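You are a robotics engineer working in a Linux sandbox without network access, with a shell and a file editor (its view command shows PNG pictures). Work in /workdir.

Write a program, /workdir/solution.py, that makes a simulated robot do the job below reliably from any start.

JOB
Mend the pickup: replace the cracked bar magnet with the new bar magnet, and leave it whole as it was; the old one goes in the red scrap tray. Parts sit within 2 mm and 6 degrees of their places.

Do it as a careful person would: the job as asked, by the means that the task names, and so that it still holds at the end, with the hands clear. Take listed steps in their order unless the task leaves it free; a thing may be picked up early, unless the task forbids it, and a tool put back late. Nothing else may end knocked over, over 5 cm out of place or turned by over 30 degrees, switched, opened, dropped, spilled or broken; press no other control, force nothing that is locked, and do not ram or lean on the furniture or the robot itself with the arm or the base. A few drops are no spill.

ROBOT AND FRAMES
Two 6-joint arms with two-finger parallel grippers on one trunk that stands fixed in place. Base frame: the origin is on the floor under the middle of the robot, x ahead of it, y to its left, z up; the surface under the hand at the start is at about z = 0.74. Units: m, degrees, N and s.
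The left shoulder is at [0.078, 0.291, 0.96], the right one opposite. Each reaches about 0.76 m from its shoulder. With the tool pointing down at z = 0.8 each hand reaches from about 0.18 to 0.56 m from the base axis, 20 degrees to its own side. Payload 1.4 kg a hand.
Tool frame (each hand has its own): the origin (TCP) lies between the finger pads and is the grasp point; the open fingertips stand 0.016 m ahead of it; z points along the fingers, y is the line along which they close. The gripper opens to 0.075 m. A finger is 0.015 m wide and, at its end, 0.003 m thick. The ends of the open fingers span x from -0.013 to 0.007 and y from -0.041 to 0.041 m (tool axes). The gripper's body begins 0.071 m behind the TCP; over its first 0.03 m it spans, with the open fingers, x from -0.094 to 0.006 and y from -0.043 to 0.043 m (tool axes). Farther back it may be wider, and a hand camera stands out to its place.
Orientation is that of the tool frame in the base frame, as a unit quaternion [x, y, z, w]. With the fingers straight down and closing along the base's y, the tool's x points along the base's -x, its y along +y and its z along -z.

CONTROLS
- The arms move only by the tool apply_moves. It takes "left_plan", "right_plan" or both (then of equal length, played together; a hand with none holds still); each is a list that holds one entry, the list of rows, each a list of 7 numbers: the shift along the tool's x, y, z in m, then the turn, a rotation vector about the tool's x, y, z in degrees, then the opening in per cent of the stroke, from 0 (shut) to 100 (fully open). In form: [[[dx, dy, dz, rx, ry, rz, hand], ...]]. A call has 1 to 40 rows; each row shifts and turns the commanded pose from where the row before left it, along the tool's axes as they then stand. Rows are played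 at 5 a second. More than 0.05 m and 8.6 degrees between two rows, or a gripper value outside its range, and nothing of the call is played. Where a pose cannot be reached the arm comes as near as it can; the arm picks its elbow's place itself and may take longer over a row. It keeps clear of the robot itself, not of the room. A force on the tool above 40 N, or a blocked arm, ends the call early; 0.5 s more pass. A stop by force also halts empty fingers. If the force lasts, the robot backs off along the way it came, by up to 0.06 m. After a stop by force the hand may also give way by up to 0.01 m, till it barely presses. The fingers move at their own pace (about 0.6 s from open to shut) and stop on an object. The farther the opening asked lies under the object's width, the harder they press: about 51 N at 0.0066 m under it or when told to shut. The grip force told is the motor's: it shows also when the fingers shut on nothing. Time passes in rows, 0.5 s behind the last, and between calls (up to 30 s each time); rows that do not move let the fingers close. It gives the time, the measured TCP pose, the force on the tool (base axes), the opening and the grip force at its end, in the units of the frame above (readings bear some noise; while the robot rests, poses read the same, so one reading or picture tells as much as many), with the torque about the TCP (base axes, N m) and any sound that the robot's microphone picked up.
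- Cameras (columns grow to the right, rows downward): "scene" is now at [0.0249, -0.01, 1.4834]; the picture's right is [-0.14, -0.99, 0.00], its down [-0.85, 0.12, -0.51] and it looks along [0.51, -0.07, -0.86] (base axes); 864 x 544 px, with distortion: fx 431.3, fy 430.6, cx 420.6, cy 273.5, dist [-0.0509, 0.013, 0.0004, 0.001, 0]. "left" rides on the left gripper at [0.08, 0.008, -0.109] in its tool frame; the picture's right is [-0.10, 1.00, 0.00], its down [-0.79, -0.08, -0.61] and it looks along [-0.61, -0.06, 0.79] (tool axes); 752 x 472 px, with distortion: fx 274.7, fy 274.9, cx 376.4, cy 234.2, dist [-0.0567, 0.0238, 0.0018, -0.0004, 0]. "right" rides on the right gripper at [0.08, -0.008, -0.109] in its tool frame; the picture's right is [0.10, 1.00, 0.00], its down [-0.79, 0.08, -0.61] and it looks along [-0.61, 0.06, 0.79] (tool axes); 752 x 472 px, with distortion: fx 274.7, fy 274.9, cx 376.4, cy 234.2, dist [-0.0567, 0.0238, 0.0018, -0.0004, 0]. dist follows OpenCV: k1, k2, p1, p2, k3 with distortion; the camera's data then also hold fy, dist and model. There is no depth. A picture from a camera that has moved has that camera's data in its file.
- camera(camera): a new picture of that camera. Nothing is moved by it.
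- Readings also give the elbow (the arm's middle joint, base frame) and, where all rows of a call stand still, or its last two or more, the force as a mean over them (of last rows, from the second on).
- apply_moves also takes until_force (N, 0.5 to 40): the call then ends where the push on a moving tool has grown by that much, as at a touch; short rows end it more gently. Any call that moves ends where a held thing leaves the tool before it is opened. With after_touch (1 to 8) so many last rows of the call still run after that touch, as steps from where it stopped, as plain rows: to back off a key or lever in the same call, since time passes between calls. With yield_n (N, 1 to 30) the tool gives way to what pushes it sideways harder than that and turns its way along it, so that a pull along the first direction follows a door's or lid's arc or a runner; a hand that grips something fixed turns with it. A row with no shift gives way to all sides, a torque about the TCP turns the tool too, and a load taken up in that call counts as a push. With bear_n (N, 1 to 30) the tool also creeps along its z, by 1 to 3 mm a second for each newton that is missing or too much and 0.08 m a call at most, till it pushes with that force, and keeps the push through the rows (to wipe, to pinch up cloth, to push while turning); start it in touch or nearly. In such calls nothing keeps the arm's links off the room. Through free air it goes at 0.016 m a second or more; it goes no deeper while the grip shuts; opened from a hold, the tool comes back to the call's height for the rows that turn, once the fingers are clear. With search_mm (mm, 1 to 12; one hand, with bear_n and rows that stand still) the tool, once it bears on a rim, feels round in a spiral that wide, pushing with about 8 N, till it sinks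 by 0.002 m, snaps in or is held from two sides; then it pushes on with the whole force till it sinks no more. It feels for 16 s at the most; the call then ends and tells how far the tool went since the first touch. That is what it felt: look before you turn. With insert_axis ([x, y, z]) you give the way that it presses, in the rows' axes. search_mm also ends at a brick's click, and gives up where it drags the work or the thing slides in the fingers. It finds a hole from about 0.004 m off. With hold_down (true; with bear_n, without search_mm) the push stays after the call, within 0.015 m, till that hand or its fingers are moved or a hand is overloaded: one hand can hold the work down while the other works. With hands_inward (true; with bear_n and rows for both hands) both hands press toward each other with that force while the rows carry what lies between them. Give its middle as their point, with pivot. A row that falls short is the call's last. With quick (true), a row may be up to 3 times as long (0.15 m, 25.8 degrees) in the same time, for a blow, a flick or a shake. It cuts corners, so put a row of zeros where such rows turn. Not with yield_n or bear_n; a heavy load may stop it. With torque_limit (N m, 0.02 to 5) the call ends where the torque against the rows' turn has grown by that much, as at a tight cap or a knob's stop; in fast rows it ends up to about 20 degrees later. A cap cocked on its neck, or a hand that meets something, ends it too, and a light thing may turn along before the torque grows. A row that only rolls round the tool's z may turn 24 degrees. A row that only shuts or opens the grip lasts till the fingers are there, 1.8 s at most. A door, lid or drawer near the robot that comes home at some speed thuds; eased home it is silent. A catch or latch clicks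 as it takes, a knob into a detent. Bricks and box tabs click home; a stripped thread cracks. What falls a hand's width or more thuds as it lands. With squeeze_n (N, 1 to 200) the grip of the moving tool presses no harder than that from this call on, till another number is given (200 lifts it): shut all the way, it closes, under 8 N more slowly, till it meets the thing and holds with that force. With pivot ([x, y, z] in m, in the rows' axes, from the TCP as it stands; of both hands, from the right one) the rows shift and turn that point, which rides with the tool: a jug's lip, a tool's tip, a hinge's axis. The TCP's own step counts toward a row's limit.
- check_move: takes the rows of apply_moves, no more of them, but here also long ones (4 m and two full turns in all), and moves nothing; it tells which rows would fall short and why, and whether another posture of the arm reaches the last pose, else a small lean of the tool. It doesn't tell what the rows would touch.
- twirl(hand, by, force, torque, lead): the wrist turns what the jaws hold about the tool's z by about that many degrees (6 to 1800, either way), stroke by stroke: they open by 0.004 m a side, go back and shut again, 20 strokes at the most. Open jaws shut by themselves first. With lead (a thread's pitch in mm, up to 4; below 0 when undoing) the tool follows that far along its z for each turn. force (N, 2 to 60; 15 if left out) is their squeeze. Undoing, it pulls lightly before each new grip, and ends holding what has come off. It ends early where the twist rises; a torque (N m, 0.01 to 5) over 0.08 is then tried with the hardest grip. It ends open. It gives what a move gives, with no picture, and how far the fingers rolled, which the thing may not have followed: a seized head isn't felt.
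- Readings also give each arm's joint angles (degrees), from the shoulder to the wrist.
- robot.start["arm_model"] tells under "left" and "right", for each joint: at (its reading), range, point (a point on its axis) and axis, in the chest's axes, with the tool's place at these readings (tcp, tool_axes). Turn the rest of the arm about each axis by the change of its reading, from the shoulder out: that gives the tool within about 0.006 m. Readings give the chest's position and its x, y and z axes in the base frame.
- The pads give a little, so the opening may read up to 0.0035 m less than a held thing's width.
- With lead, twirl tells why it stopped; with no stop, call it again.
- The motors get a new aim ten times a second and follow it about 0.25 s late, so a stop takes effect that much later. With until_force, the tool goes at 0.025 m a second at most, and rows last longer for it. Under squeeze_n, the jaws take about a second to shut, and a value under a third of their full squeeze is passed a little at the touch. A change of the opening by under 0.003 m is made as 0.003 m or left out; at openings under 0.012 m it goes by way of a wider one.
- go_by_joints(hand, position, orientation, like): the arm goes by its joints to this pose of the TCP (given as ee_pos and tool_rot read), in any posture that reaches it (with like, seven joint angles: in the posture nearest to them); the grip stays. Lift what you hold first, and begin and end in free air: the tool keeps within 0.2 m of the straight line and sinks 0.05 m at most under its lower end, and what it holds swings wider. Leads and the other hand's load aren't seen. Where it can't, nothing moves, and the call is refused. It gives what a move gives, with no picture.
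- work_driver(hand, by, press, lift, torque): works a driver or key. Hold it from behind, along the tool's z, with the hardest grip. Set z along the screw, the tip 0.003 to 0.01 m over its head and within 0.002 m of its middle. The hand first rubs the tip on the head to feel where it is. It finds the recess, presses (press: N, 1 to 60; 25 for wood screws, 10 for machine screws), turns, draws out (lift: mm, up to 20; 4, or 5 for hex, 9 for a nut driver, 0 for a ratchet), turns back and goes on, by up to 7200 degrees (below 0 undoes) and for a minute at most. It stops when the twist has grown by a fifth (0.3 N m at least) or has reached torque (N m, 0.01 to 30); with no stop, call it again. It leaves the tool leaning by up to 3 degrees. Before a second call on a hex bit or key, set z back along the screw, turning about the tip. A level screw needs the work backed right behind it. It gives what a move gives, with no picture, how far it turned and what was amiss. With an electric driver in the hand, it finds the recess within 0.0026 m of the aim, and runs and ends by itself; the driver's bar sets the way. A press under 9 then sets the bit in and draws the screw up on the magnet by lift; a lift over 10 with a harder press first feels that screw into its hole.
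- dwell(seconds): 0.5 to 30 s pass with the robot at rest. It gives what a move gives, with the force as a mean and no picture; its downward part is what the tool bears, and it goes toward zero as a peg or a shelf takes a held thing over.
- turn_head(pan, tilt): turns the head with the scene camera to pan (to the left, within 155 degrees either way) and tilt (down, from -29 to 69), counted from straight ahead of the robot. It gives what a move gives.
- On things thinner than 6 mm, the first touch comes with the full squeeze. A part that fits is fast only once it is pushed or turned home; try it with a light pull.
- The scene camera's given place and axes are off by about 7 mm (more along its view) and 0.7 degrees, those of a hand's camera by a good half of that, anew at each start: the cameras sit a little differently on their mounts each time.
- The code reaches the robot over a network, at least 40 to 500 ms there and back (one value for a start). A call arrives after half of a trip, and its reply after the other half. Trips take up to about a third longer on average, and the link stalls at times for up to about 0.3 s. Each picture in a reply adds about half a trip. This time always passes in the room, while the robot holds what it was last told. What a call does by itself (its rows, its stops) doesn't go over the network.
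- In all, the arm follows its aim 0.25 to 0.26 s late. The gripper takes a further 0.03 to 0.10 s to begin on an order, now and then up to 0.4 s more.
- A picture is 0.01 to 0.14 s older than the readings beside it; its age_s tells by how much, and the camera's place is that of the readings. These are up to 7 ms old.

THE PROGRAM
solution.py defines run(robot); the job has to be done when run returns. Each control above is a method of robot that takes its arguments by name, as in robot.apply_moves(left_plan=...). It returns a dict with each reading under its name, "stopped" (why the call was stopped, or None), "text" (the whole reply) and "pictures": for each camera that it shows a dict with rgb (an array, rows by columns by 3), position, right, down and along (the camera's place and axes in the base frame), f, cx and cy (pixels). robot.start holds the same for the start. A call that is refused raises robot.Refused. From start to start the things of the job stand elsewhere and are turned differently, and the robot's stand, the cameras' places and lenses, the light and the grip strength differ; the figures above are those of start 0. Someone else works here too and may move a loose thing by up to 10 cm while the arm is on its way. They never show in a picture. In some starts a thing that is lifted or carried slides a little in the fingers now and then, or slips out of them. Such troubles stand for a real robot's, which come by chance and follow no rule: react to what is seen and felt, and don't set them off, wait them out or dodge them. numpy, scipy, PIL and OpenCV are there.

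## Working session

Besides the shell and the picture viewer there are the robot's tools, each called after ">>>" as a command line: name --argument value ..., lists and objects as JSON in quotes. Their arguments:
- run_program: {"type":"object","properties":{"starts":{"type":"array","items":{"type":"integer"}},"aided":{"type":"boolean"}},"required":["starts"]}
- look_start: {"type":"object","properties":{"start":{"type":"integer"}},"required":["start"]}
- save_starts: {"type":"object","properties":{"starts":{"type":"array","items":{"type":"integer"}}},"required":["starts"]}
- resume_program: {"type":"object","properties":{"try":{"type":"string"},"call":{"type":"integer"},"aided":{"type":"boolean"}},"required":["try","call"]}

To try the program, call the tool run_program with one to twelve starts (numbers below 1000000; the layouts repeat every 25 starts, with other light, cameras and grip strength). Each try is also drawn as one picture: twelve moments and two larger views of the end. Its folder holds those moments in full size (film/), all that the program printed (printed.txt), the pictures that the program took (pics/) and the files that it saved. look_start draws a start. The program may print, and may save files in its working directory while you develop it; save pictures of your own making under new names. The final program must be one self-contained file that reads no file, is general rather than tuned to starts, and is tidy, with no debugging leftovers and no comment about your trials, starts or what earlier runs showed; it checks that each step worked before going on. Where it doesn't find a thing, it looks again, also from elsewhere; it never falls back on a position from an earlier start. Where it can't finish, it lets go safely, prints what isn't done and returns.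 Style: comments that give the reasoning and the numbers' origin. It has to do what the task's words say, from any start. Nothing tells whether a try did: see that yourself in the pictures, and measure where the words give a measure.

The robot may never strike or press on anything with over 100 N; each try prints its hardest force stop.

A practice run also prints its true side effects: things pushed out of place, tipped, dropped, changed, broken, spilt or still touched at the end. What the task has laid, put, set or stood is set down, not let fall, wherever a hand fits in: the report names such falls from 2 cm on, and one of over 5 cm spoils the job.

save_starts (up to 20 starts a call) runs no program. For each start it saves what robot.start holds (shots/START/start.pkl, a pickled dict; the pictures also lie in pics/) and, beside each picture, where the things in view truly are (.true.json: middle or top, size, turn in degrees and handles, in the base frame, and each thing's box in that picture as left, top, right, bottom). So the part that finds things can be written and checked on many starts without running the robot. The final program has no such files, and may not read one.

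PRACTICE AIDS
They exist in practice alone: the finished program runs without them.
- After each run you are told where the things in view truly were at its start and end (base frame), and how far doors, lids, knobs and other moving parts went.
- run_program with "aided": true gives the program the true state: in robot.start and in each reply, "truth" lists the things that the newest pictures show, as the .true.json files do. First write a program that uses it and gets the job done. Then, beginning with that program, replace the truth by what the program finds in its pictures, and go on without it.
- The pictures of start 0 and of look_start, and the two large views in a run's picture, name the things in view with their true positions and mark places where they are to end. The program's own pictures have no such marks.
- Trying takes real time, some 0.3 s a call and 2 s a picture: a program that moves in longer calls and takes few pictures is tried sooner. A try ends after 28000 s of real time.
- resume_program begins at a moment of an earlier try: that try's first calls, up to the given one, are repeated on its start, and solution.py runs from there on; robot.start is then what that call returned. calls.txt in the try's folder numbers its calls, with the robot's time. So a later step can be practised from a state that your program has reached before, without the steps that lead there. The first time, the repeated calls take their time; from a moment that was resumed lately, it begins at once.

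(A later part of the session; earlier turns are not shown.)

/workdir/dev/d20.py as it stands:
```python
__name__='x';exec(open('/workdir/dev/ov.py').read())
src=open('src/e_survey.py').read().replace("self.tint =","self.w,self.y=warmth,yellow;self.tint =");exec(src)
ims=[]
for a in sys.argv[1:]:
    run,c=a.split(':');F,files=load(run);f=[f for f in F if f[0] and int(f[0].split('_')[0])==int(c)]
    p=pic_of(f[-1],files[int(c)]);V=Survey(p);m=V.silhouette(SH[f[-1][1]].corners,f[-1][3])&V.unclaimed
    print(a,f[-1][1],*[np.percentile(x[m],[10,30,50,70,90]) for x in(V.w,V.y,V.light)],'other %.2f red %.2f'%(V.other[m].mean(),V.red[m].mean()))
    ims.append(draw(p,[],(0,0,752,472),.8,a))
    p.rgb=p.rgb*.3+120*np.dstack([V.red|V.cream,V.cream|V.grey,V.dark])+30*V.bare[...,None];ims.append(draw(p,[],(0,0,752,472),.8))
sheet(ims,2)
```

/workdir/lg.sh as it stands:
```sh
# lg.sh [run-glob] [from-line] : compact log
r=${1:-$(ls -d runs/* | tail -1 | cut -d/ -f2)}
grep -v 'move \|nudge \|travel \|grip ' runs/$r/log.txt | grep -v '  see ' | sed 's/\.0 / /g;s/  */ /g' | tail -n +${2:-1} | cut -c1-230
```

```bash
cd /workdir; for s in 0 1 2; do echo "=== $s"; sh lg.sh 051_start$s | grep -v 'steer\|SURVEY\|ODD $\|in seat\|INSERT' | cut -c1-175; done
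```

```text
=== 0
 4 10 TRANSFER cover -> table
 4 10 PICK cover left lean 10 ends False off 0 way 0 at 504.6 94.9 768 0 0 -89.8
 22 51 heard: pop
 23 51 LAY 410 220 740 0 0 -89.8
 25 59 FAKE SLIP cover 86
 25 59 TROUBLE the held thing left the tool (fake)
 29 68 ODD cover TRUE 402 186 z 11 yaw -71 tilt 180.0
 29 68 INSPECT cover 409.8 201.4 740 0 0 -71.1
 32 82 MADE OUT cover merit 0.89 way 2 409.8 200.9 740 0 0 -70.9 TRUE 402 186 z 11 yaw -71 tilt 180.0
 32 82 TRANSFER bobbin -> table
 32 82 PICK bobbin left lean 10 ends False off 0 way 0 at 504.6 94.9 776 0 0 -89.8
 49 115 LAY 490 260 740 0 0 -89.8
 53 123 SLID 0.1 0 -2.2 -0 -1.2 -0.1 0.88 TRUE 479 244 z 25 yaw -91 tilt 2.0
 61 137 TRANSFER cracked magnet -> tray
 61 137 PICK cracked magnet right lean 30 ends False off 0 way 0 at 504.6 94.9 769.5 0 0 -89.8
 78 179 LAY 515.2 -198.5 744 -0 -0 -180.0
 91 205 TRANSFER new magnet -> pickup
 91 205 PICK new magnet left lean 10 ends False off 0 way 0 at 389.8 43.9 740 -0 -0 -104.4
 95 222 TROUBLE the left hand does not see the new magnet where it was
100 234 ODD cover TRUE 402 186 z 11 yaw -71 tilt 180.0
100 234 INSPECT cover 410 201.6 740 0 0 -71.7
103 248 MADE OUT cover merit 0.92 way 2 410.6 201.5 740 0 0 -70.9 TRUE 402 186 z 11 yaw -71 tilt 180.0
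103 248 TRANSFER new magnet -> pickup
103 248 PICK new magnet left lean 10 ends False off 0 way 0 at 346.6 10.7 740 -0 -0 -101.8
132 300 LANDED -0.4 -0.4 0.2 -0.1 0.1 0.1 TRUE 495 81 z 33 yaw 90 tilt 1.0
136 306 TRANSFER bobbin -> pickup
136 306 PICK bobbin left lean 10 ends False off 0 way 0 at 488 264.7 740 0 0 -89.2
169 352 LANDED -0.5 -0.1 0 0.2 0.6 0.3 TRUE 495 81 z 42 yaw -90 tilt 0.0
173 358 TRANSFER cover -> upright
173 358 PICK cover left lean 10 ends False off 0 way 2 at 410.6 201.5 740 0 0 -70.9
192 385 LAY 410 30 740 -0 -0 -90.0
202 403 TRANSFER cover -> upright
202 403 PICK cover right lean 45 ends False off 24 way 2 at 411.5 31.3 740 -0 -0 -90.6
220 440 LAY 380 -160.6 788.5 83.7 -83.7 58.6
224 454 SLID 3.3 0 -5.9 2.1 -8.8 -0.2 0.92 TRUE 369 -183 z 70 yaw -82 tilt 68.0
228 463 LEAN OVER
233 473 INSPECT cover 379.2 -221.5 740 0 0 89.8
236 481 MADE OUT cover merit 0.80 way 0 379.1 -208.2 740 -0 -0 -92.1 TRUE 371 -221 z 11 yaw -92 tilt 0.0
236 481 TRANSFER cover -> pickup
236 481 PICK cover right lean 10 ends False off 0 way 0 at 379.1 -208.2 740 0 0 87.9
255 518 LAY 410 30 740 -0 -0 -90.0
256 528 STOP stopped in row 40 (right hand): the held thing left the tool; the commanded pose is now the measured one [0.2247, 0.3386, 1.0074] [0.3998, 0.015, 0.7943]
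256 528 TROUBLE the right arm stopped: stopped in row 40 (right hand): the held thing left the tool; the commanded pose is now the measured one
262 542 INSPECT cover 408.7 26.9 740 -0 -0 -90.6
265 557 MADE OUT cover merit 0.94 way 0 409.2 27.8 740 -0 -0 -90.3 TRUE 400 13 z 11 yaw 89 tilt 0.0
265 557 TRANSFER cover -> pickup
265 557 PICK cover left lean 10 ends False off 0 way 0 at 409.2 27.8 740 -0 -0 -90.3
299 614 LANDED 0.3 -0.1 1 -0.1 -0.4 -0.1 TRUE 495 80 z 40 yaw 89 tilt 0.0
302 628 heard: snap
312 650 END cpu 104
=== 1
 4 11 TRANSFER cover -> table
 4 11 PICK cover left lean 10 ends False off 0 way 0 at 559.1 241.2 768 0 0 -89.4
 22 56 heard: pop
 23 56 LAY 470 360 740 0 0 -89.4
 27 65 SLID 0.1 -0 -3.6 -0 -1.3 0 0.80 TRUE 457 345 z 28 yaw -90 tilt 3.0
 35 81 TRANSFER bobbin -> table
 35 81 PICK bobbin left lean 10 ends False off 0 way 0 at 559.1 241.2 776 0 0 -89.4
 52 109 LAY 470 240 740 0 0 -89.4
 63 131 TRANSFER cracked magnet -> tray
 63 131 PICK cracked magnet left lean 10 ends False off 0 way 0 at 559.1 241.2 769.5 0 0 -89.4
 79 174 LAY 440 -30 740 0 0 45.0
 80 174 TROUBLE REFUSED apply_moves row 15 steps farther than a row can; nothing moved
 81 177 LAY 550 380 740 0 0 -89.1
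 97 211 TRANSFER cracked magnet -> tray
 97 211 PICK cracked magnet left lean 10 ends False off 0 way 0 at 552 380.7 740 0 0 -89.9
113 258 LAY 440 0 740 0 0 0.0
124 286 TRANSFER cracked magnet -> tray
124 286 PICK cracked magnet right lean 30 ends False off 0 way 0 at 440.5 -4 740 0 0 -0.7
141 328 LAY 571.6 -54.5 744 0 0 0.3
154 355 TRANSFER new magnet -> pickup
154 355 PICK new magnet left lean 15 ends False off 0 way 0 at 536.7 136.4 740 0 0 -13.0
186 421 LANDED -0 0 -0.1 -0.2 0.2 0.1 TRUE 545 230 z 33 yaw 90 tilt 1.0
190 428 TRANSFER bobbin -> pickup
190 428 PICK bobbin left lean 10 ends False off 0 way 0 at 470.2 236.9 740 0 0 -89.4
221 480 LANDED -0.1 -0.7 -0.1 -0.4 0.1 0 TRUE 544 230 z 42 yaw -90 tilt 0.0
225 486 TRANSFER cover -> pickup
225 486 PICK cover left lean 10 ends False off 0 way 0 at 468.8 359.9 740 0 0 -89.7
261 546 LANDED 0 0.4 1.1 -0.3 0.5 0.1 TRUE 545 230 z 40 yaw -90 tilt 0.0
265 566 heard: snap
273 586 END cpu 70
=== 2
 4 11 TRANSFER cover -> table
 4 11 PICK cover left lean 10 ends False off 0 way 0 at 538.1 131.4 768 -0 -0 -90.2
 25 56 heard: pop
 26 56 LAY 490 300 740 -0 -0 -90.2
 37 78 TRANSFER bobbin -> table
 37 78 PICK bobbin left lean 10 ends False off 0 way 0 at 538.1 131.4 776 -0 -0 -90.2
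 51 99 SLID 1.7 0 0.2 0.4 0.5 0.1 0.80 TRUE 546 126 z 67 yaw -90 tilt 1.0
 51 99 LAY 410 320 740 -0 -0 -90.2
 52 105 FAKE SLIP bobbin 50
 52 105 TROUBLE the held thing left the tool (fake)
 56 114 ODD bobbin TRUE 425 108 z 6 yaw -62 tilt 180.0
 56 114 INSPECT bobbin 417.3 109.1 740 0 0 -62.0
 59 129 MADE OUT bobbin merit 0.88 way 2 417.4 109.8 740 0 0 -62.4 TRUE 425 108 z 6 yaw -62 tilt 180.0
 59 129 TRANSFER cracked magnet -> tray
 59 129 PICK cracked magnet left lean 10 ends False off 0 way 0 at 538.1 131.4 769.5 -0 -0 -90.2
 73 169 LAY 440 30 740 0 0 0.0
 83 191 TRANSFER cracked magnet -> tray
 83 191 PICK cracked magnet right lean 30 ends False off 0 way 0 at 439.9 33 740 0 0 -0.0
100 235 LAY 546.9 -162.2 744 0 0 0.0
114 262 TRANSFER new magnet -> pickup
114 262 PICK new magnet left lean 10 ends False off 0 way 0 at 444 208 740 0 0 -75.3
143 315 LANDED 0.3 0.5 0.2 -0.9 0.4 -0.1 TRUE 546 130 z 33 yaw -90 tilt 1.0
147 321 TRANSFER bobbin -> upright
147 321 PICK bobbin left lean 30 ends False off 0 way 2 at 417.4 109.8 740 0 0 -62.4
163 349 LAY 410 -150 740 -0 -0 -90.0
172 366 TRANSFER bobbin -> upright
172 366 PICK bobbin right lean 45 ends False off 22 way 2 at 414.3 -157.5 740 0 0 -89.9
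194 420 TROUBLE the fingers missed the bobbin
196 424 TROUBLE there is no clear way for the right hand
196 424 TROUBLE there is no clear way for the right hand
196 424 TROUBLE there is no clear way for the right hand
196 424 TROUBLE there is no clear way for the right hand
196 424 TROUBLE there is no clear way for the right hand
196 424 TROUBLE there is no clear way for the right hand
196 424 TROUBLE there is no clear way for the right hand
196 424 TROUBLE there is no clear way for the right hand
196 424 TROUBLE there is no clear way for the right hand
196 424 TROUBLE there is no clear way for the right hand
196 424 TROUBLE there is no clear way for the right hand
196 424 TROUBLE there is no clear way for the right hand
196 424 END cpu 62
```

```bash
cd /workdir && for s in 3 4 5 21 24; do echo "=== $s"; sh lg.sh 051_start$s | grep -v 'steer\|SURVEY\|ODD \|in seat\|INSERT\|TRANSFER\|heard\|LANDED' | sed 's/ends False//;s/off 0 //' | sed -n '/FAKE/,$p' | cut -c1-135; done
```

```text
=== 3
 26 67 FAKE SLIP cover 61
 26 67 TROUBLE the held thing left the tool (fake)
 30 76 INSPECT cover 405.4 161.3 740 -0 -0 -90.8
 33 91 MADE OUT cover merit 0.93 way 0 406.2 164.6 740 -0 -0 -90.8 TRUE 400 164 z 11 yaw -91 tilt 0.0
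 33 91 PICK bobbin left lean 15  way 0 at 551.1 127.3 776 -0 -0 -90.2
 51 129 LAY 470 280 740 -0 -0 -90.2
 61 150 PICK cracked magnet left lean 20  way 0 at 551.1 127.3 769.5 -0 -0 -90.2
 79 186 LAY 470 60 740 -0 -0 -90.0
 91 210 PICK cracked magnet right lean 30  way 0 at 470.5 64.2 740 -0 -0 -90.3
108 255 LAY 560.4 -164.4 744 -0 -0 -180.0
112 266 SLID 2.6 0.2 1.3 0.1 -0.2 0.3 0.89 TRUE 552 -164 z 50 yaw -180 tilt 1.0
121 284 PICK new magnet left lean 10  way 0 at 408 81.5 740 -0 -0 -121.4
159 354 PICK bobbin left lean 15  way 0 at 465.5 281.8 740 0 0 -89.8
177 390 FAKE SLIP bobbin 116
177 390 TROUBLE the held thing left the tool (fake)
181 400 INSPECT bobbin 488.6 226.5 740 -0 -0 -150.4
184 414 MADE OUT bobbin merit 0.85 way 2 488.3 227.2 740 -0 -0 -150.2 TRUE 483 229 z 6 yaw -150 tilt 180.0
184 414 PICK bobbin left lean 10  way 2 at 488.3 227.2 740 -0 -0 -150.2
201 452 LAY 440 60 740 -0 -0 -135.0
213 476 PICK bobbin left lean 45  off 22 way 2 at 442.9 56.5 740 -0 -0 -135.5
231 508 LAY 466.2 86.2 781.6 42.9 -103.5 30.0
236 524 LEAN OVER
241 535 INSPECT bobbin 441.4 52.1 740 0 0 49.5
244 544 MADE OUT bobbin merit 0.85 way 0 455.7 69.5 740 -0 -0 -136.3 TRUE 450 72 z 6 yaw -137 tilt 0.0
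244 544 PICK bobbin left lean 15  way 0 at 455.7 69.5 740 0 0 43.7
296 636 PICK cover left lean 20  way 0 at 405.4 161.3 740 -0 -0 -90.9
339 723 END cpu 89
=== 4
 51 116 FAKE SLIP bobbin 85
 51 116 TROUBLE the held thing left the tool (fake)
 55 126 INSPECT bobbin 473.2 250.2 740 -0 -0 -101.0
 58 140 MADE OUT bobbin merit 0.75 way 2 472.7 249.6 740 -0 -0 -101.1 TRUE 481 235 z 6 yaw -101 tilt 180.0
 58 140 PICK cracked magnet left lean 10  way 0 at 537.3 194.6 769.5 -0 -0 -90.0
 72 182 LAY 410 -30 740 -0 -0 -90.0
 81 201 PICK cracked magnet right lean 30  way 0 at 411.5 -29.9 740 -0 -0 -90.2
 98 244 LAY 546.8 -96.3 744 0 0 180.0
111 274 PICK new magnet left lean 10  way 0 at 439.9 135.6 740 0 0 -60.2
167 376 PICK bobbin left lean 30  way 2 at 472.7 249.6 740 -0 -0 -101.1
187 421 TROUBLE the fingers missed the bobbin
192 435 INSPECT bobbin 473.2 250.3 740 -0 -0 -101.1
195 449 MADE OUT bobbin merit 0.79 way 2 473.1 249.8 740 -0 -0 -101.1 TRUE 481 235 z 6 yaw -101 tilt 180.0
195 449 PICK bobbin left lean 30  way 2 at 473.1 249.8 740 -0 -0 -101.1
212 489 LAY 410 -90 740 0 0 90.0
222 515 PICK bobbin right lean 45  off -22 way 2 at 411.5 -98.8 740 0 0 89.7
240 561 LAY 410 -82.9 781.6 83.7 83.7 -58.6
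242 571 STOP stopped in row 32 (right hand): the held thing left the tool; the commanded pose is now the measured one [0.2416, 0.3366, 
242 571 TROUBLE the right arm stopped: stopped in row 32 (right hand): the held thing left the tool; the commanded pose is now the meas
246 582 INSPECT bobbin 413.5 -54.7 740 0 0 78.6
249 598 MADE OUT bobbin merit 0.93 way 2 414.8 -55.5 740 -0 -0 -101.4 TRUE 422 -67 z 6 yaw -101 tilt 180.0
249 598 PICK bobbin right lean 45  off -22 way 2 at 414.8 -55.5 740 0 0 78.6
265 638 LAY 410 -142.9 781.6 83.7 83.7 -58.6
273 662 LEAN OVER
278 673 INSPECT bobbin 410.7 -192.3 740 0 0 -86.1
281 682 MADE OUT bobbin merit 0.90 way 0 412.5 -170.3 740 0 0 -89.3 TRUE 421 -183 z 6 yaw -89 tilt 0.0
281 682 PICK bobbin left lean 30  way 0 at 412.5 -170.3 740 0 0 -89.3
295 720 SLID 3.4 -0.6 -1.8 -0.1 -1 0 0.85 TRUE 421 -185 z 29 yaw -90 tilt 0.0
319 763 PICK cover left lean 10  way 0 at 450.2 332.2 740 0 0 -88.9
345 809 SLID -0 -0 -2.5 0.3 -0.7 -0.1 0.72 TRUE 549 180 z 59 yaw -90 tilt 1.0
369 871 END cpu 101
=== 5
 51 109 FAKE SLIP bobbin 29
 51 109 TROUBLE the held thing left the tool (fake)
 55 118 INSPECT bobbin 468.6 177.1 740 0 0 -86.9
 58 133 MADE OUT bobbin merit 0.78 way 2 467 177.7 740 0 0 -87 TRUE 470 184 z 6 yaw -86 tilt 180.0
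 58 133 PICK cracked magnet left lean 10  way 0 at 542.1 171.9 769.5 -0 -0 -90.8
 74 175 LAY 410 -60 740 -0 -0 -90.0
 76 181 SLID -0.1 -0.1 -1.1 0.1 -0.6 0.2 0.94 TRUE 414 -45 z 34 yaw -89 tilt 1.0
 84 196 PICK cracked magnet right lean 25  way 0 at 409.8 -57.7 740 -0 -0 -90.1
101 237 SLID 0 0.1 0.9 0.1 1.5 -0.1 0.93 TRUE 416 -44 z 21 yaw -89 tilt 0.0
101 237 LAY 547.4 -114.2 744 0 0 179.2
114 266 PICK new magnet left lean 10  way 0 at 398.1 47.1 740 0 0 -68.9
150 333 PICK bobbin left lean 20  way 2 at 467 177.7 740 0 0 -87.0
167 364 LAY 410 -120 740 -0 -0 -90.0
176 382 PICK bobbin right lean 45  off 22 way 2 at 413.6 -121 740 0 0 -89.1
194 427 SLID -5 -0.6 -1 -0 0.7 -0.3 0.90 TRUE 420 -106 z 26 yaw -90 tilt 180.0
194 427 LAY 410 -82.9 781.6 83.7 -83.7 58.6
196 436 SLID -0 0 -2.5 0 -4.3 -0.1 0.94 TRUE 415 -82 z 66 yaw -87 tilt 66.0
201 447 LEAN OVER
206 458 INSPECT bobbin 418 -136.3 740 0 0 98.4
209 467 MADE OUT bobbin merit 0.70 way 0 417.9 -118 740 -0 -0 -90.4 TRUE 424 -113 z 6 yaw -90 tilt 0.0
209 467 PICK bobbin left lean 20  way 0 at 417.9 -118 740 0 0 89.6
243 540 PICK cover left lean 10  way 0 at 451.2 295.4 740 -0 -0 -91.0
294 652 END cpu 69
=== 21
 80 150 FAKE SLIP cracked magnet 102
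 80 150 TROUBLE the held thing left the tool (fake)
 86 163 INSPECT cracked magnet 431.6 14.6 740 0 0 -89.8
 89 178 MADE OUT cracked magnet merit 0.92 way 0 490.7 43.9 740 -0 -0 -99.4 TRUE 498 44 z 3 yaw -100 tilt 180.0
 89 178 DRAG cracked magnet left lean 10 by -0.2 45 0 0 0 0.0
101 209 INSPECT cracked magnet 490.9 83.9 740 -0 -0 -99.9
104 217 MADE OUT cracked magnet merit 0.95 way 0 490.4 82.9 740 -0 -0 -99.6 TRUE 498 44 z 3 yaw -100 tilt 180.0
104 217 DRAG cracked magnet left lean 10 by -9.7 23 0 0 0 0.0
116 248 INSPECT cracked magnet 479 98.4 740 -0 -0 -99.8
119 256 MADE OUT cracked magnet merit 0.96 way 1 490.2 87.4 740 -0 -0 -99.5 TRUE 497 83 z 3 yaw -100 tilt 180.0
119 256 INSPECT cracked magnet 490.2 87.4 740 -0 -0 -99.5
122 262 MADE OUT cracked magnet merit 0.93 way 0 488.9 87.2 740 -0 -0 -99.6 TRUE 497 83 z 3 yaw -100 tilt 180.0
122 262 PICK cracked magnet right lean 30  off 15 way 0 at 488.9 87.2 740 -0 -0 -99.6
139 305 LAY 494.7 -185.3 744 -0 -0 -180.0
153 333 PICK new magnet left lean 25  way 0 at 461.6 58 740 0 0 -72.5
183 387 PICK bobbin left lean 30  way 0 at 531 238.5 740 -0 -0 -91.7
200 412 SLID 0.1 0 -2.1 0.1 -1 -0 0.88 TRUE 539 240 z 20 yaw -90 tilt 1.0
215 434 PICK cover left lean 30  way 0 at 450 196.7 740 -0 -0 -90.1
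263 515 END cpu 75
=== 24
 81 178 FAKE SLIP cracked magnet 96
 81 178 TROUBLE the held thing left the tool (fake)
 87 192 INSPECT cracked magnet 410.1 65.4 740 0 0 -44.9
 90 208 MADE OUT cracked magnet merit 0.86 way 0 409.2 64.6 740 0 0 -45.2 TRUE 417 61 z 3 yaw -46 tilt 0.0
 90 208 PICK cracked magnet left lean 10 ends True way 0 at 409.2 64.6 740 0 0 -45.2
 93 230 TROUBLE the left hand does not see the cracked magnet where it was
 98 245 PICK cracked magnet right lean 35 ends True way 0 at 409.7 65.9 740 0 0 -44.8
101 268 TROUBLE the right hand does not see the cracked magnet where it was
106 282 INSPECT cracked magnet 410.1 65.5 740 0 0 -44.9
109 297 MADE OUT cracked magnet merit 0.85 way 0 409.1 64.4 740 0 0 -45.2 TRUE 417 61 z 3 yaw -46 tilt 0.0
109 297 PICK cracked magnet left lean 10 ends True way 0 at 409.1 64.4 740 0 0 -45.2
112 319 TROUBLE the left hand does not see the cracked magnet where it was
117 333 INSPECT cracked magnet 409.7 65.8 740 0 0 -44.8
120 349 MADE OUT cracked magnet merit 0.82 way 0 409.2 64.3 740 0 0 -45.2 TRUE 417 61 z 3 yaw -46 tilt 0.0
120 349 PICK cracked magnet left lean 10 ends True way 0 at 409.2 64.3 740 0 0 -45.2
123 371 TROUBLE the left hand does not see the cracked magnet where it was
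128 385 INSPECT cracked magnet 409.6 66 740 0 0 -44.8
131 402 MADE OUT cracked magnet merit 0.82 way 0 409.2 64.3 740 0 0 -45.3 TRUE 417 61 z 3 yaw -46 tilt 0.0
131 402 PICK cracked magnet left lean 10 ends True way 0 at 409.2 64.3 740 0 0 -45.3
134 423 TROUBLE the left hand does not see the cracked magnet where it was
139 438 INSPECT cracked magnet 409.5 66.1 740 0 0 -44.7
142 454 MADE OUT cracked magnet merit 0.82 way 0 409.2 64.4 740 0 0 -45.2 TRUE 417 61 z 3 yaw -46 tilt 0.0
142 454 PICK cracked magnet left lean 10 ends True way 0 at 409.2 64.4 740 0 0 -45.2
145 476 TROUBLE the left hand does not see the cracked magnet where it was
150 490 INSPECT cracked magnet 409.8 65.8 740 0 0 -45.0
153 506 MADE OUT cracked magnet merit 0.84 way 0 409.2 64.3 740 0 0 -45.1 TRUE 417 61 z 3 yaw -46 tilt 0.0
153 506 PICK cracked magnet left lean 10 ends True way 0 at 409.2 64.3 740 0 0 -45.1
156 527 TROUBLE the left hand does not see the cracked magnet where it was
161 542 INSPECT cracked magnet 410.1 65.4 740 0 0 -44.7
164 557 MADE OUT cracked magnet merit 0.82 way 0 409.3 64.4 740 0 0 -45.2 TRUE 417 61 z 3 yaw -46 tilt 0.0
164 557 PICK cracked magnet left lean 10 ends True way 0 at 409.3 64.4 740 0 0 -45.2
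175 592 TROUBLE the left hand does not see the cracked magnet where it was
180 608 INSPECT cracked magnet 391.1 75.2 740 0 0 -43.4
183 624 MADE OUT cracked magnet merit 0.75 way 0 395.5 89.1 740 0 0 -52.3 TRUE 404 86 z 3 yaw -53 tilt 0.0
183 624 DRAG cracked magnet left lean 10 by -23.2 9.4 0 0 0 0.0
195 658 INSPECT cracked magnet 373.8 99.6 740 0 0 -52.9
198 667 MADE OUT cracked magnet merit 0.87 way 0 395 90.1 740 0 0 -52.8 TRUE 403 87 z 3 yaw -53 tilt 0.0
198 667 DRAG cracked magnet left lean 10 by -23.2 9.4 0 0 0 0.0
210 702 INSPECT cracked magnet 372.6 97.6 740 0 0 -52.9
213 711 MADE OUT cracked magnet merit 0.85 way 0 394.8 90.4 740 0 0 -52.6 TRUE 403 87 z 3 yaw -53 tilt 0.0
213 711 DRAG cracked magnet left lean 10 by -23.2 9.4 0 0 0 0.0
225 746 INSPECT cracked magnet 370.5 96.4 740 0 0 -53.3
228 754 MADE OUT cracked magnet merit 0.75 way 0 387.8 94.1 740 0 0 -53 TRUE 396 91 z 3 yaw -53 tilt 0.0
228 754 PICK cracked magnet right lean 35  off 15 way 0 at 387.8 94.1 740 0 0 -53.0
245 803 LAY 640 -67.3 744 -0 -0 -134.2
260 838 PICK new magnet left lean 10  way 0 at 374.6 41.6 740 -0 -0 -126.7
280 892 SLID -0 0 -1.3 0.1 1 0 0.92 TRUE 434 120 z 75 yaw -45 tilt 3.0
293 913 PICK bobbin left lean 10  way 0 at 311.7 123.4 740 0 0 -44.4
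332 980 PICK cover left lean 10  way 0 at 309.4 238.7 740 0 0 -44.9
351 1019 FAKE SLIP cover 58
351 1019 TROUBLE the held thing left the tool (fake)
355 1028 INSPECT cover 339.4 209.6 740 0 0 -45.5
358 1042 MADE OUT cover merit 0.90 way 0 336.8 210.9 740 0 0 -45.3 TRUE 346 207 z 11 yaw -46 tilt 0.0
358 1042 PICK cover left lean 15  way 0 at 336.8 210.9 740 0 0 -45.3
401 1144 END cpu 234
```

```bash
cd /workdir && grep -a '^17[2-9] \|^18[0-9] \|^19[0-6] ' runs/051_start2/log.txt | sed 's/  */ /g' | cut -c1-200 | head -40; python3 dev/ov.py 051_start2 3 1.5 $(grep camera runs/051_start2/calls.txt | awk '$1>174 {print $1}' | sed -n '1p;2p;$p')
```

```text
172 366 see bobbin 0.80 3.8 -2.4 6.1 0.0 -2.1 -0.4
172 366 TRANSFER bobbin -> upright
172 366 PICK bobbin right lean 45 ends False off 22 way 2 at 414.3 -157.5 740.0 0.0 0.0 -89.9
173 371 grip 43.1 -> 43.7
173 371 travel left err -11.5 8.7 -8.8 3.7 4.2 4.4
174 380 travel right err -7.1 -6.5 -4.0 -0.3 3.1 0.8
176 387 see bobbin 0.97 -4.5 3.1 -6.0 -1.7 -1.3 0.6
179 393 nudge -27.2 1.8 -4.0 | -0.4 -5.1 -0.3 left -2.2 0.5 0.6 | 0.8 -11.5 -0.4 F -0.3 -0.4 0.9
181 396 nudge 15.4 4.9 27.1 | 2.0 -11.4 -1.6 left 3.2 -0.8 2.6 | 2.3 -13.7 -0.0 F -1.4 -0.1 0.1
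183 399 nudge 11.0 -4.7 22.2 | 2.9 -12.3 -0.6 left -0.5 1.9 0.2 | 3.0 -13.0 0.3 F -1.3 0.2 0.2
185 402 nudge 7.5 2.2 16.4 | 2.7 -12.3 0.6 left 0.6 -1.5 1.2 | 2.6 -12.0 0.1 F -1.9 0.6 -0.8
186 402 steer 23.2 -10.9 h10 y0.3 | -3.9 0.6 h-13 y1.6 | 1.1 8.0 h-8 y0.6 | -0.4 0.3 h-2 y-0.6 | -0.9 -1.0 h2 y-0.7 m0.76 tilt -2.7 12.5 elbow 87
187 404 nudge -2.3 0.2 -6.7 | 2.7 -12.5 0.7 left -0.6 -0.6 -3.4 | 2.7 -12.2 -0.1 F 0.2 0.7 0.3
188 406 nudge 1.5 0.2 -7.9 | 2.7 -12.2 -0.1 left -0.1 -0.6 -5.4 | 2.6 -11.6 0.0 F 0.0 0.4 1.5
189 408 nudge -0.1 -0.6 -9.9 | 2.6 -11.6 0.0 left -1.1 1.3 -5.0 | 2.6 -11.2 0.5 F 0.2 -0.3 0.8
190 410 nudge -1.1 1.3 -9.5 | 2.6 -11.2 0.5 left 0.2 -0.5 -3.8 | 2.5 -10.5 -0.1 F 0.2 -0.4 0.2
191 412 nudge 0.2 -0.5 -8.3 | 2.5 -10.5 -0.1 left -2.3 1.7 -5.7 | 2.4 -9.6 -0.0 F 0.7 -0.2 0.8
192 414 nudge -2.3 1.7 -10.2 | 2.4 -9.6 -0.0 left -0.7 -0.1 -4.1 | 2.4 -9.2 -0.2 F 0.0 0.2 2.0
193 418 grip 0.0 -> 0.0
194 420 TROUBLE the fingers missed the bobbin
195 421 grip 4.0 -> 4.2
196 424 travel right err -9.0 -8.0 -79.6 -0.3 0.8 0.8
196 424 TROUBLE there is no clear way for the right hand
196 424 travel right err -9.0 -8.0 -79.6 -0.3 0.8 0.8
196 424 TROUBLE there is no clear way for the right hand
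196 424 travel right err -9.0 -8.0 -79.6 -0.3 0.8 0.8
196 424 TROUBLE there is no clear way for the right hand
196 424 travel right err -9.0 -8.0 -79.6 -0.3 0.8 0.8
196 424 TROUBLE there is no clear way for the right hand
196 424 travel right err -9.0 -8.0 -79.6 -0.3 0.8 0.8
196 424 TROUBLE there is no clear way for the right hand
196 424 travel right err -9.0 -8.0 -79.6 -0.3 0.8 0.8
196 424 TROUBLE there is no clear way for the right hand
196 424 travel right err -9.0 -8.0 -79.6 -0.3 0.8 0.8
196 424 TROUBLE there is no clear way for the right hand
196 424 travel right err -9.0 -8.0 -79.6 -0.3 0.8 0.8
196 424 TROUBLE there is no clear way for the right hand
196 424 travel right err -9.0 -8.0 -79.6 -0.3 0.8 0.8
196 424 TROUBLE there is no clear way for the right hand
196 424 travel right err -9.0 -8.0 -79.6 -0.3 0.8 0.8
```

```bash
cd /workdir && python3 dev/ov.py 051_start2 3 1.5 176 178 180 182 184 186 && cp pics/m1.png pics/m2.png; grep -a '^16[7-9] \|^17[0-9] \|^18[0-7] ' runs/051_start4/log.txt | sed 's/  */ /g' | cut -c1-200 | head -30;  python3 dev/ov.py 051_start24 3 1.5 93 101 112 167 175 164
```

```text
167 376 see P1 0.81 -1.8 -0.1 2.0 -0.3 0.2 0.0
167 376 in seat new magnet 0.82
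167 376 TRANSFER bobbin -> upright
167 376 PICK bobbin left lean 30 ends False off 0 way 2 at 472.7 249.6 740.0 -0.0 -0.0 -101.1
168 381 grip 43.1 -> 43.7
168 381 travel left err -9.1 22.1 -6.0 0.3 4.5 -0.6
170 390 see bobbin 0.85 -32.3 -30.0 30.2 0.5 0.6 11.1
173 396 nudge -1.7 7.8 -4.0 | -0.6 -1.2 0.3 left 2.6 -1.8 -1.2 | -0.8 -2.1 -0.1 F 1.9 -1.5 -0.4
175 399 nudge 2.1 3.0 -4.0 | -1.2 -2.2 -0.2 left -0.5 -0.4 -2.0 | -1.1 -1.6 -0.4 F 1.9 -0.2 0.0
177 402 nudge -2.8 0.5 -9.0 | -1.1 -1.5 -0.3 left -0.6 0.4 0.7 | -1.0 -1.2 0.3 F 1.0 -1.5 0.7
179 405 nudge -3.6 0.4 -6.1 | -0.7 -1.3 0.3 left 0.2 -0.4 0.4 | -0.8 -1.4 0.1 F 2.0 -0.5 -0.2
180 405 steer 0.0 -7.7 h23 y-0.3 | -3.9 -3.0 h22 y0.2 | -1.2 -0.5 h20 y0.3 | 0.8 -0.4 h12 y-0.3 | 0.1 0.6 h7 y-0.0 m0.82 tilt 0.6 1.4 elbow 95
181 408 nudge -5.5 -0.5 -12.0 | -0.6 -1.4 0.0 left -0.5 1.7 -1.0 | -0.5 -1.1 0.2 F 0.9 -1.1 -0.3
182 410 nudge 1.7 1.6 -5.5 | -0.5 -1.1 0.2 left 0.5 -1.1 0.3 | -0.4 0.2 -0.2 F 1.0 -1.0 -0.4
183 413 nudge 0.5 -1.1 -4.2 | -0.4 0.2 -0.2 left 0.8 1.6 -0.3 | -0.1 1.1 0.0 F 1.9 -0.8 0.0
184 415 nudge 0.8 1.6 -4.8 | -0.1 1.1 0.0 left 1.3 -0.7 1.0 | 0.0 1.7 0.2 F 2.2 -0.7 -1.4
185 417 nudge 1.3 -0.7 -3.5 | 0.0 1.7 0.2 left 0.6 1.6 0.4 | 0.3 2.8 0.3 F 1.8 -0.3 -1.6
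186 419 grip 0.0 -> 34.0
187 421 TROUBLE the fingers missed the bobbin
```

View /workdir/pics/m2.png

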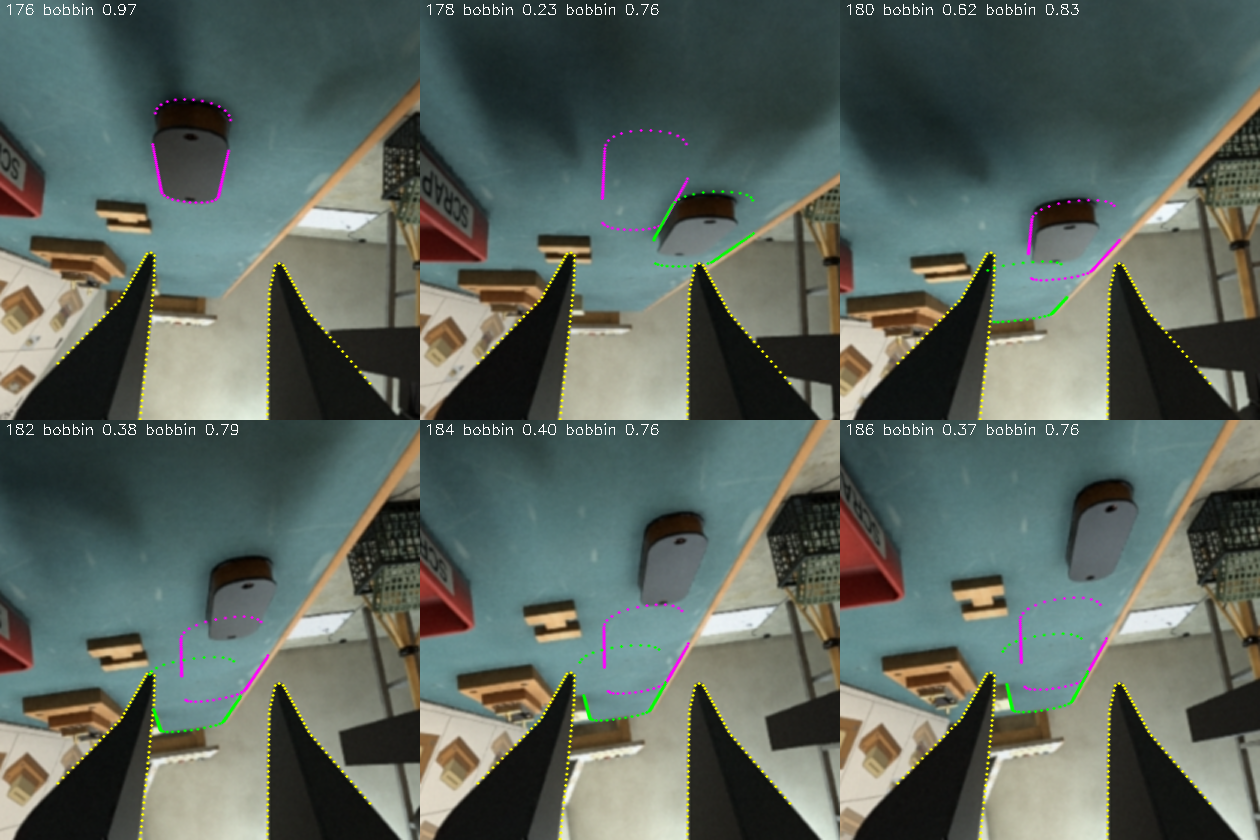

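View /workdir/pics/m1.png

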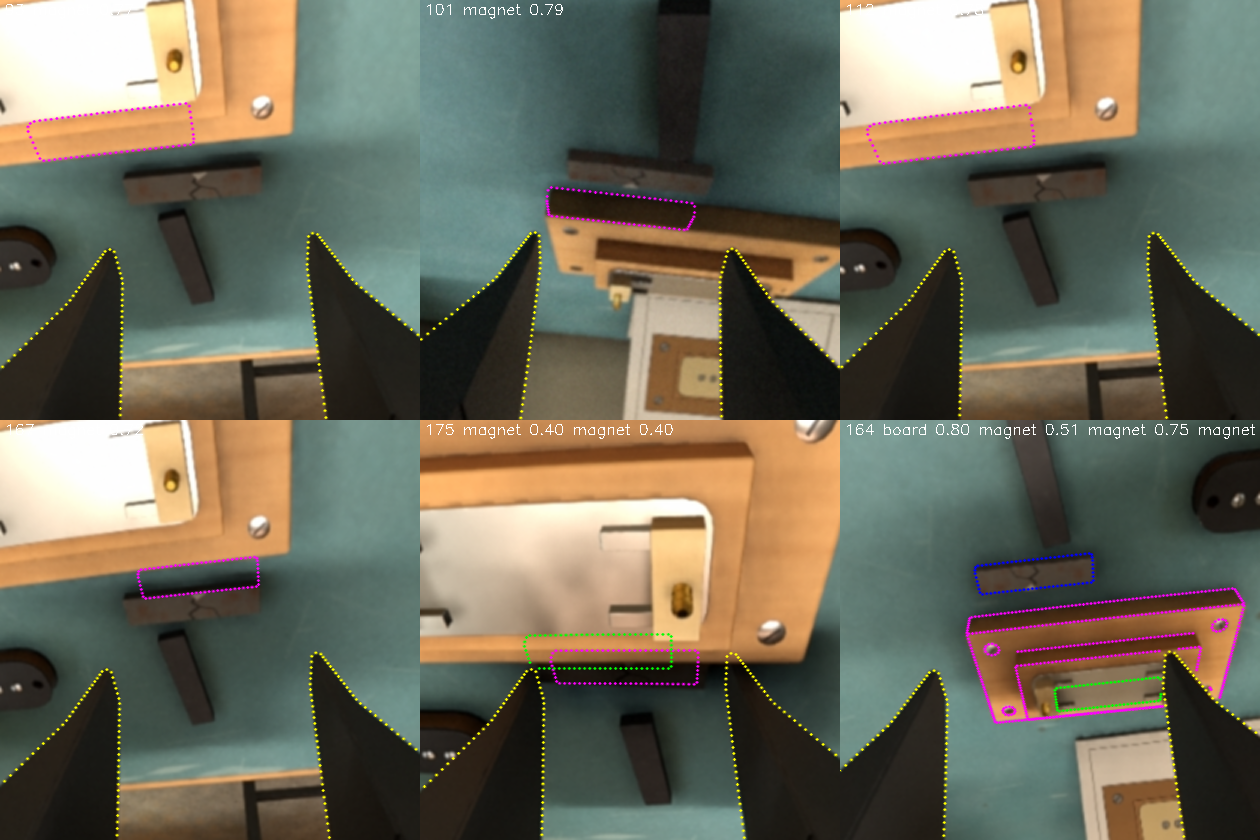

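```bash
cd /workdir && grep -a '^18[3-9] \|^19[0-5] \|^20[5-9] \|^21[0] ' runs/051_start24/log.txt | grep -v ' see '| sed 's/  */ /g' | cut -c1-170 | head -30; python3 dev/ov.py 051_start4 3 1.5 170 172 180 && cp pics/m1.png pics/m2.png; sed -i 's/np.dstack(\[V.red|V.cream,V.cream|V.grey,V.dark\])+30\*V.bare\[...,None\]/np.dstack([V.plain\&(V.w>.15),V.plain,V.plain\&(V.w>.22)])/' dev/d20.py; python3 dev/d20.py 051_start24:167 051_start24:101 051_start4:170
```

```text
183 624 in seat cracked magnet 0.29
183 624 MADE OUT cracked magnet merit 0.75 way 0 395.5 89.1 740.0 0.0 0.0 -52.3 TRUE 404.0 86.0 z 3.0 yaw -53.0 tilt 0.0
183 624 TRANSFER cracked magnet -> tray
183 624 DRAG cracked magnet left lean 10 by -23.2 9.4 0.0 0.0 0.0 0.0
184 635 grip 0.0 -> 0.0
184 635 travel left err -6.1 8.2 3.5 -0.3 0.8 -1.9
189 648 nudge -1.7 1.8 -9.0 | -0.7 -0.8 0.0 left -4.4 0.8 -2.0 | -0.1 0.1 -0.1 F -0.3 -0.7 1.3
191 651 nudge -5.6 4.3 -9.0 | -0.1 0.1 0.1 left 0.7 0.0 2.0 | -0.4 -0.2 0.2 F 0.0 -1.1 0.3
192 651 steer -1.6 -0.6 h23 y-0.0 | 3.0 -0.7 h16 y-0.1 | 0.0 -1.0 h4 y-0.1 m0.85 tilt 0.4 0.2 elbow 95
193 654 nudge -3.0 3.1 -9.1 | -0.4 -0.2 0.1 left -2.7 2.5 -7.6 | 0.3 0.4 0.0 F 1.5 -1.6 6.4
194 656 move -23.2 9.4 0.0 | -0.0 -0.0 -0.0 left -0.7 1.2 -2.0 | 0.3 0.4 0.1 F 1.1 -0.6 -0.9
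195 658 INSPECT cracked magnet 373.8 99.6 740.0 0.0 0.0 -52.9
195 658 travel left err -6.1 8.2 1.0 -0.3 0.8 -1.9
206 694 nudge -4.6 3.6 -9.0 | -0.0 0.0 -0.0 left -0.0 -2.4 2.7 | 0.0 0.1 -0.0 F 1.0 0.5 0.0
207 694 steer -1.7 0.7 h25 y0.1 | 1.8 -0.5 h17 y0.0 | -0.6 -0.3 h5 y-0.2 m0.87 tilt -0.0 -0.1 elbow 97
208 697 nudge -3.2 2.3 -10.0 | 0.0 0.1 0.2 left -3.4 2.1 -7.7 | 0.7 1.1 0.1 F 0.4 -1.0 6.7
209 700 move -23.2 9.4 0.0 | 0.0 0.0 0.0 left -1.5 2.8 -4.4 | 0.2 0.2 0.2 F 1.7 -0.4 -0.6
210 702 INSPECT cracked magnet 372.6 97.6 740.0 0.0 0.0 -52.9
210 702 travel left err -6.7 5.9 0.9 0.8 0.5 -1.9
051_start24:167 magnet [  0.01   0.02   0.06   0.27   0.47] [ -0.01  -0.01   0.01   0.10   0.18] [  0.17   0.30   0.46   0.64   0.77] other 0.48 red 0.00
051_start24:101 magnet [  0.39   0.77   0.80   0.81   0.85] [  0.19   0.46   0.50   0.53   0.58] [  0.23   0.26   0.29   0.31   0.47] other 0.97 red 0.00
051_start4:170 bobbin [  0.44   0.49   0.50   0.52   0.52] [  0.21   0.25   0.26   0.27   0.28] [  0.68   0.82   1.39   1.52   1.65] other 1.00 red 0.00
```

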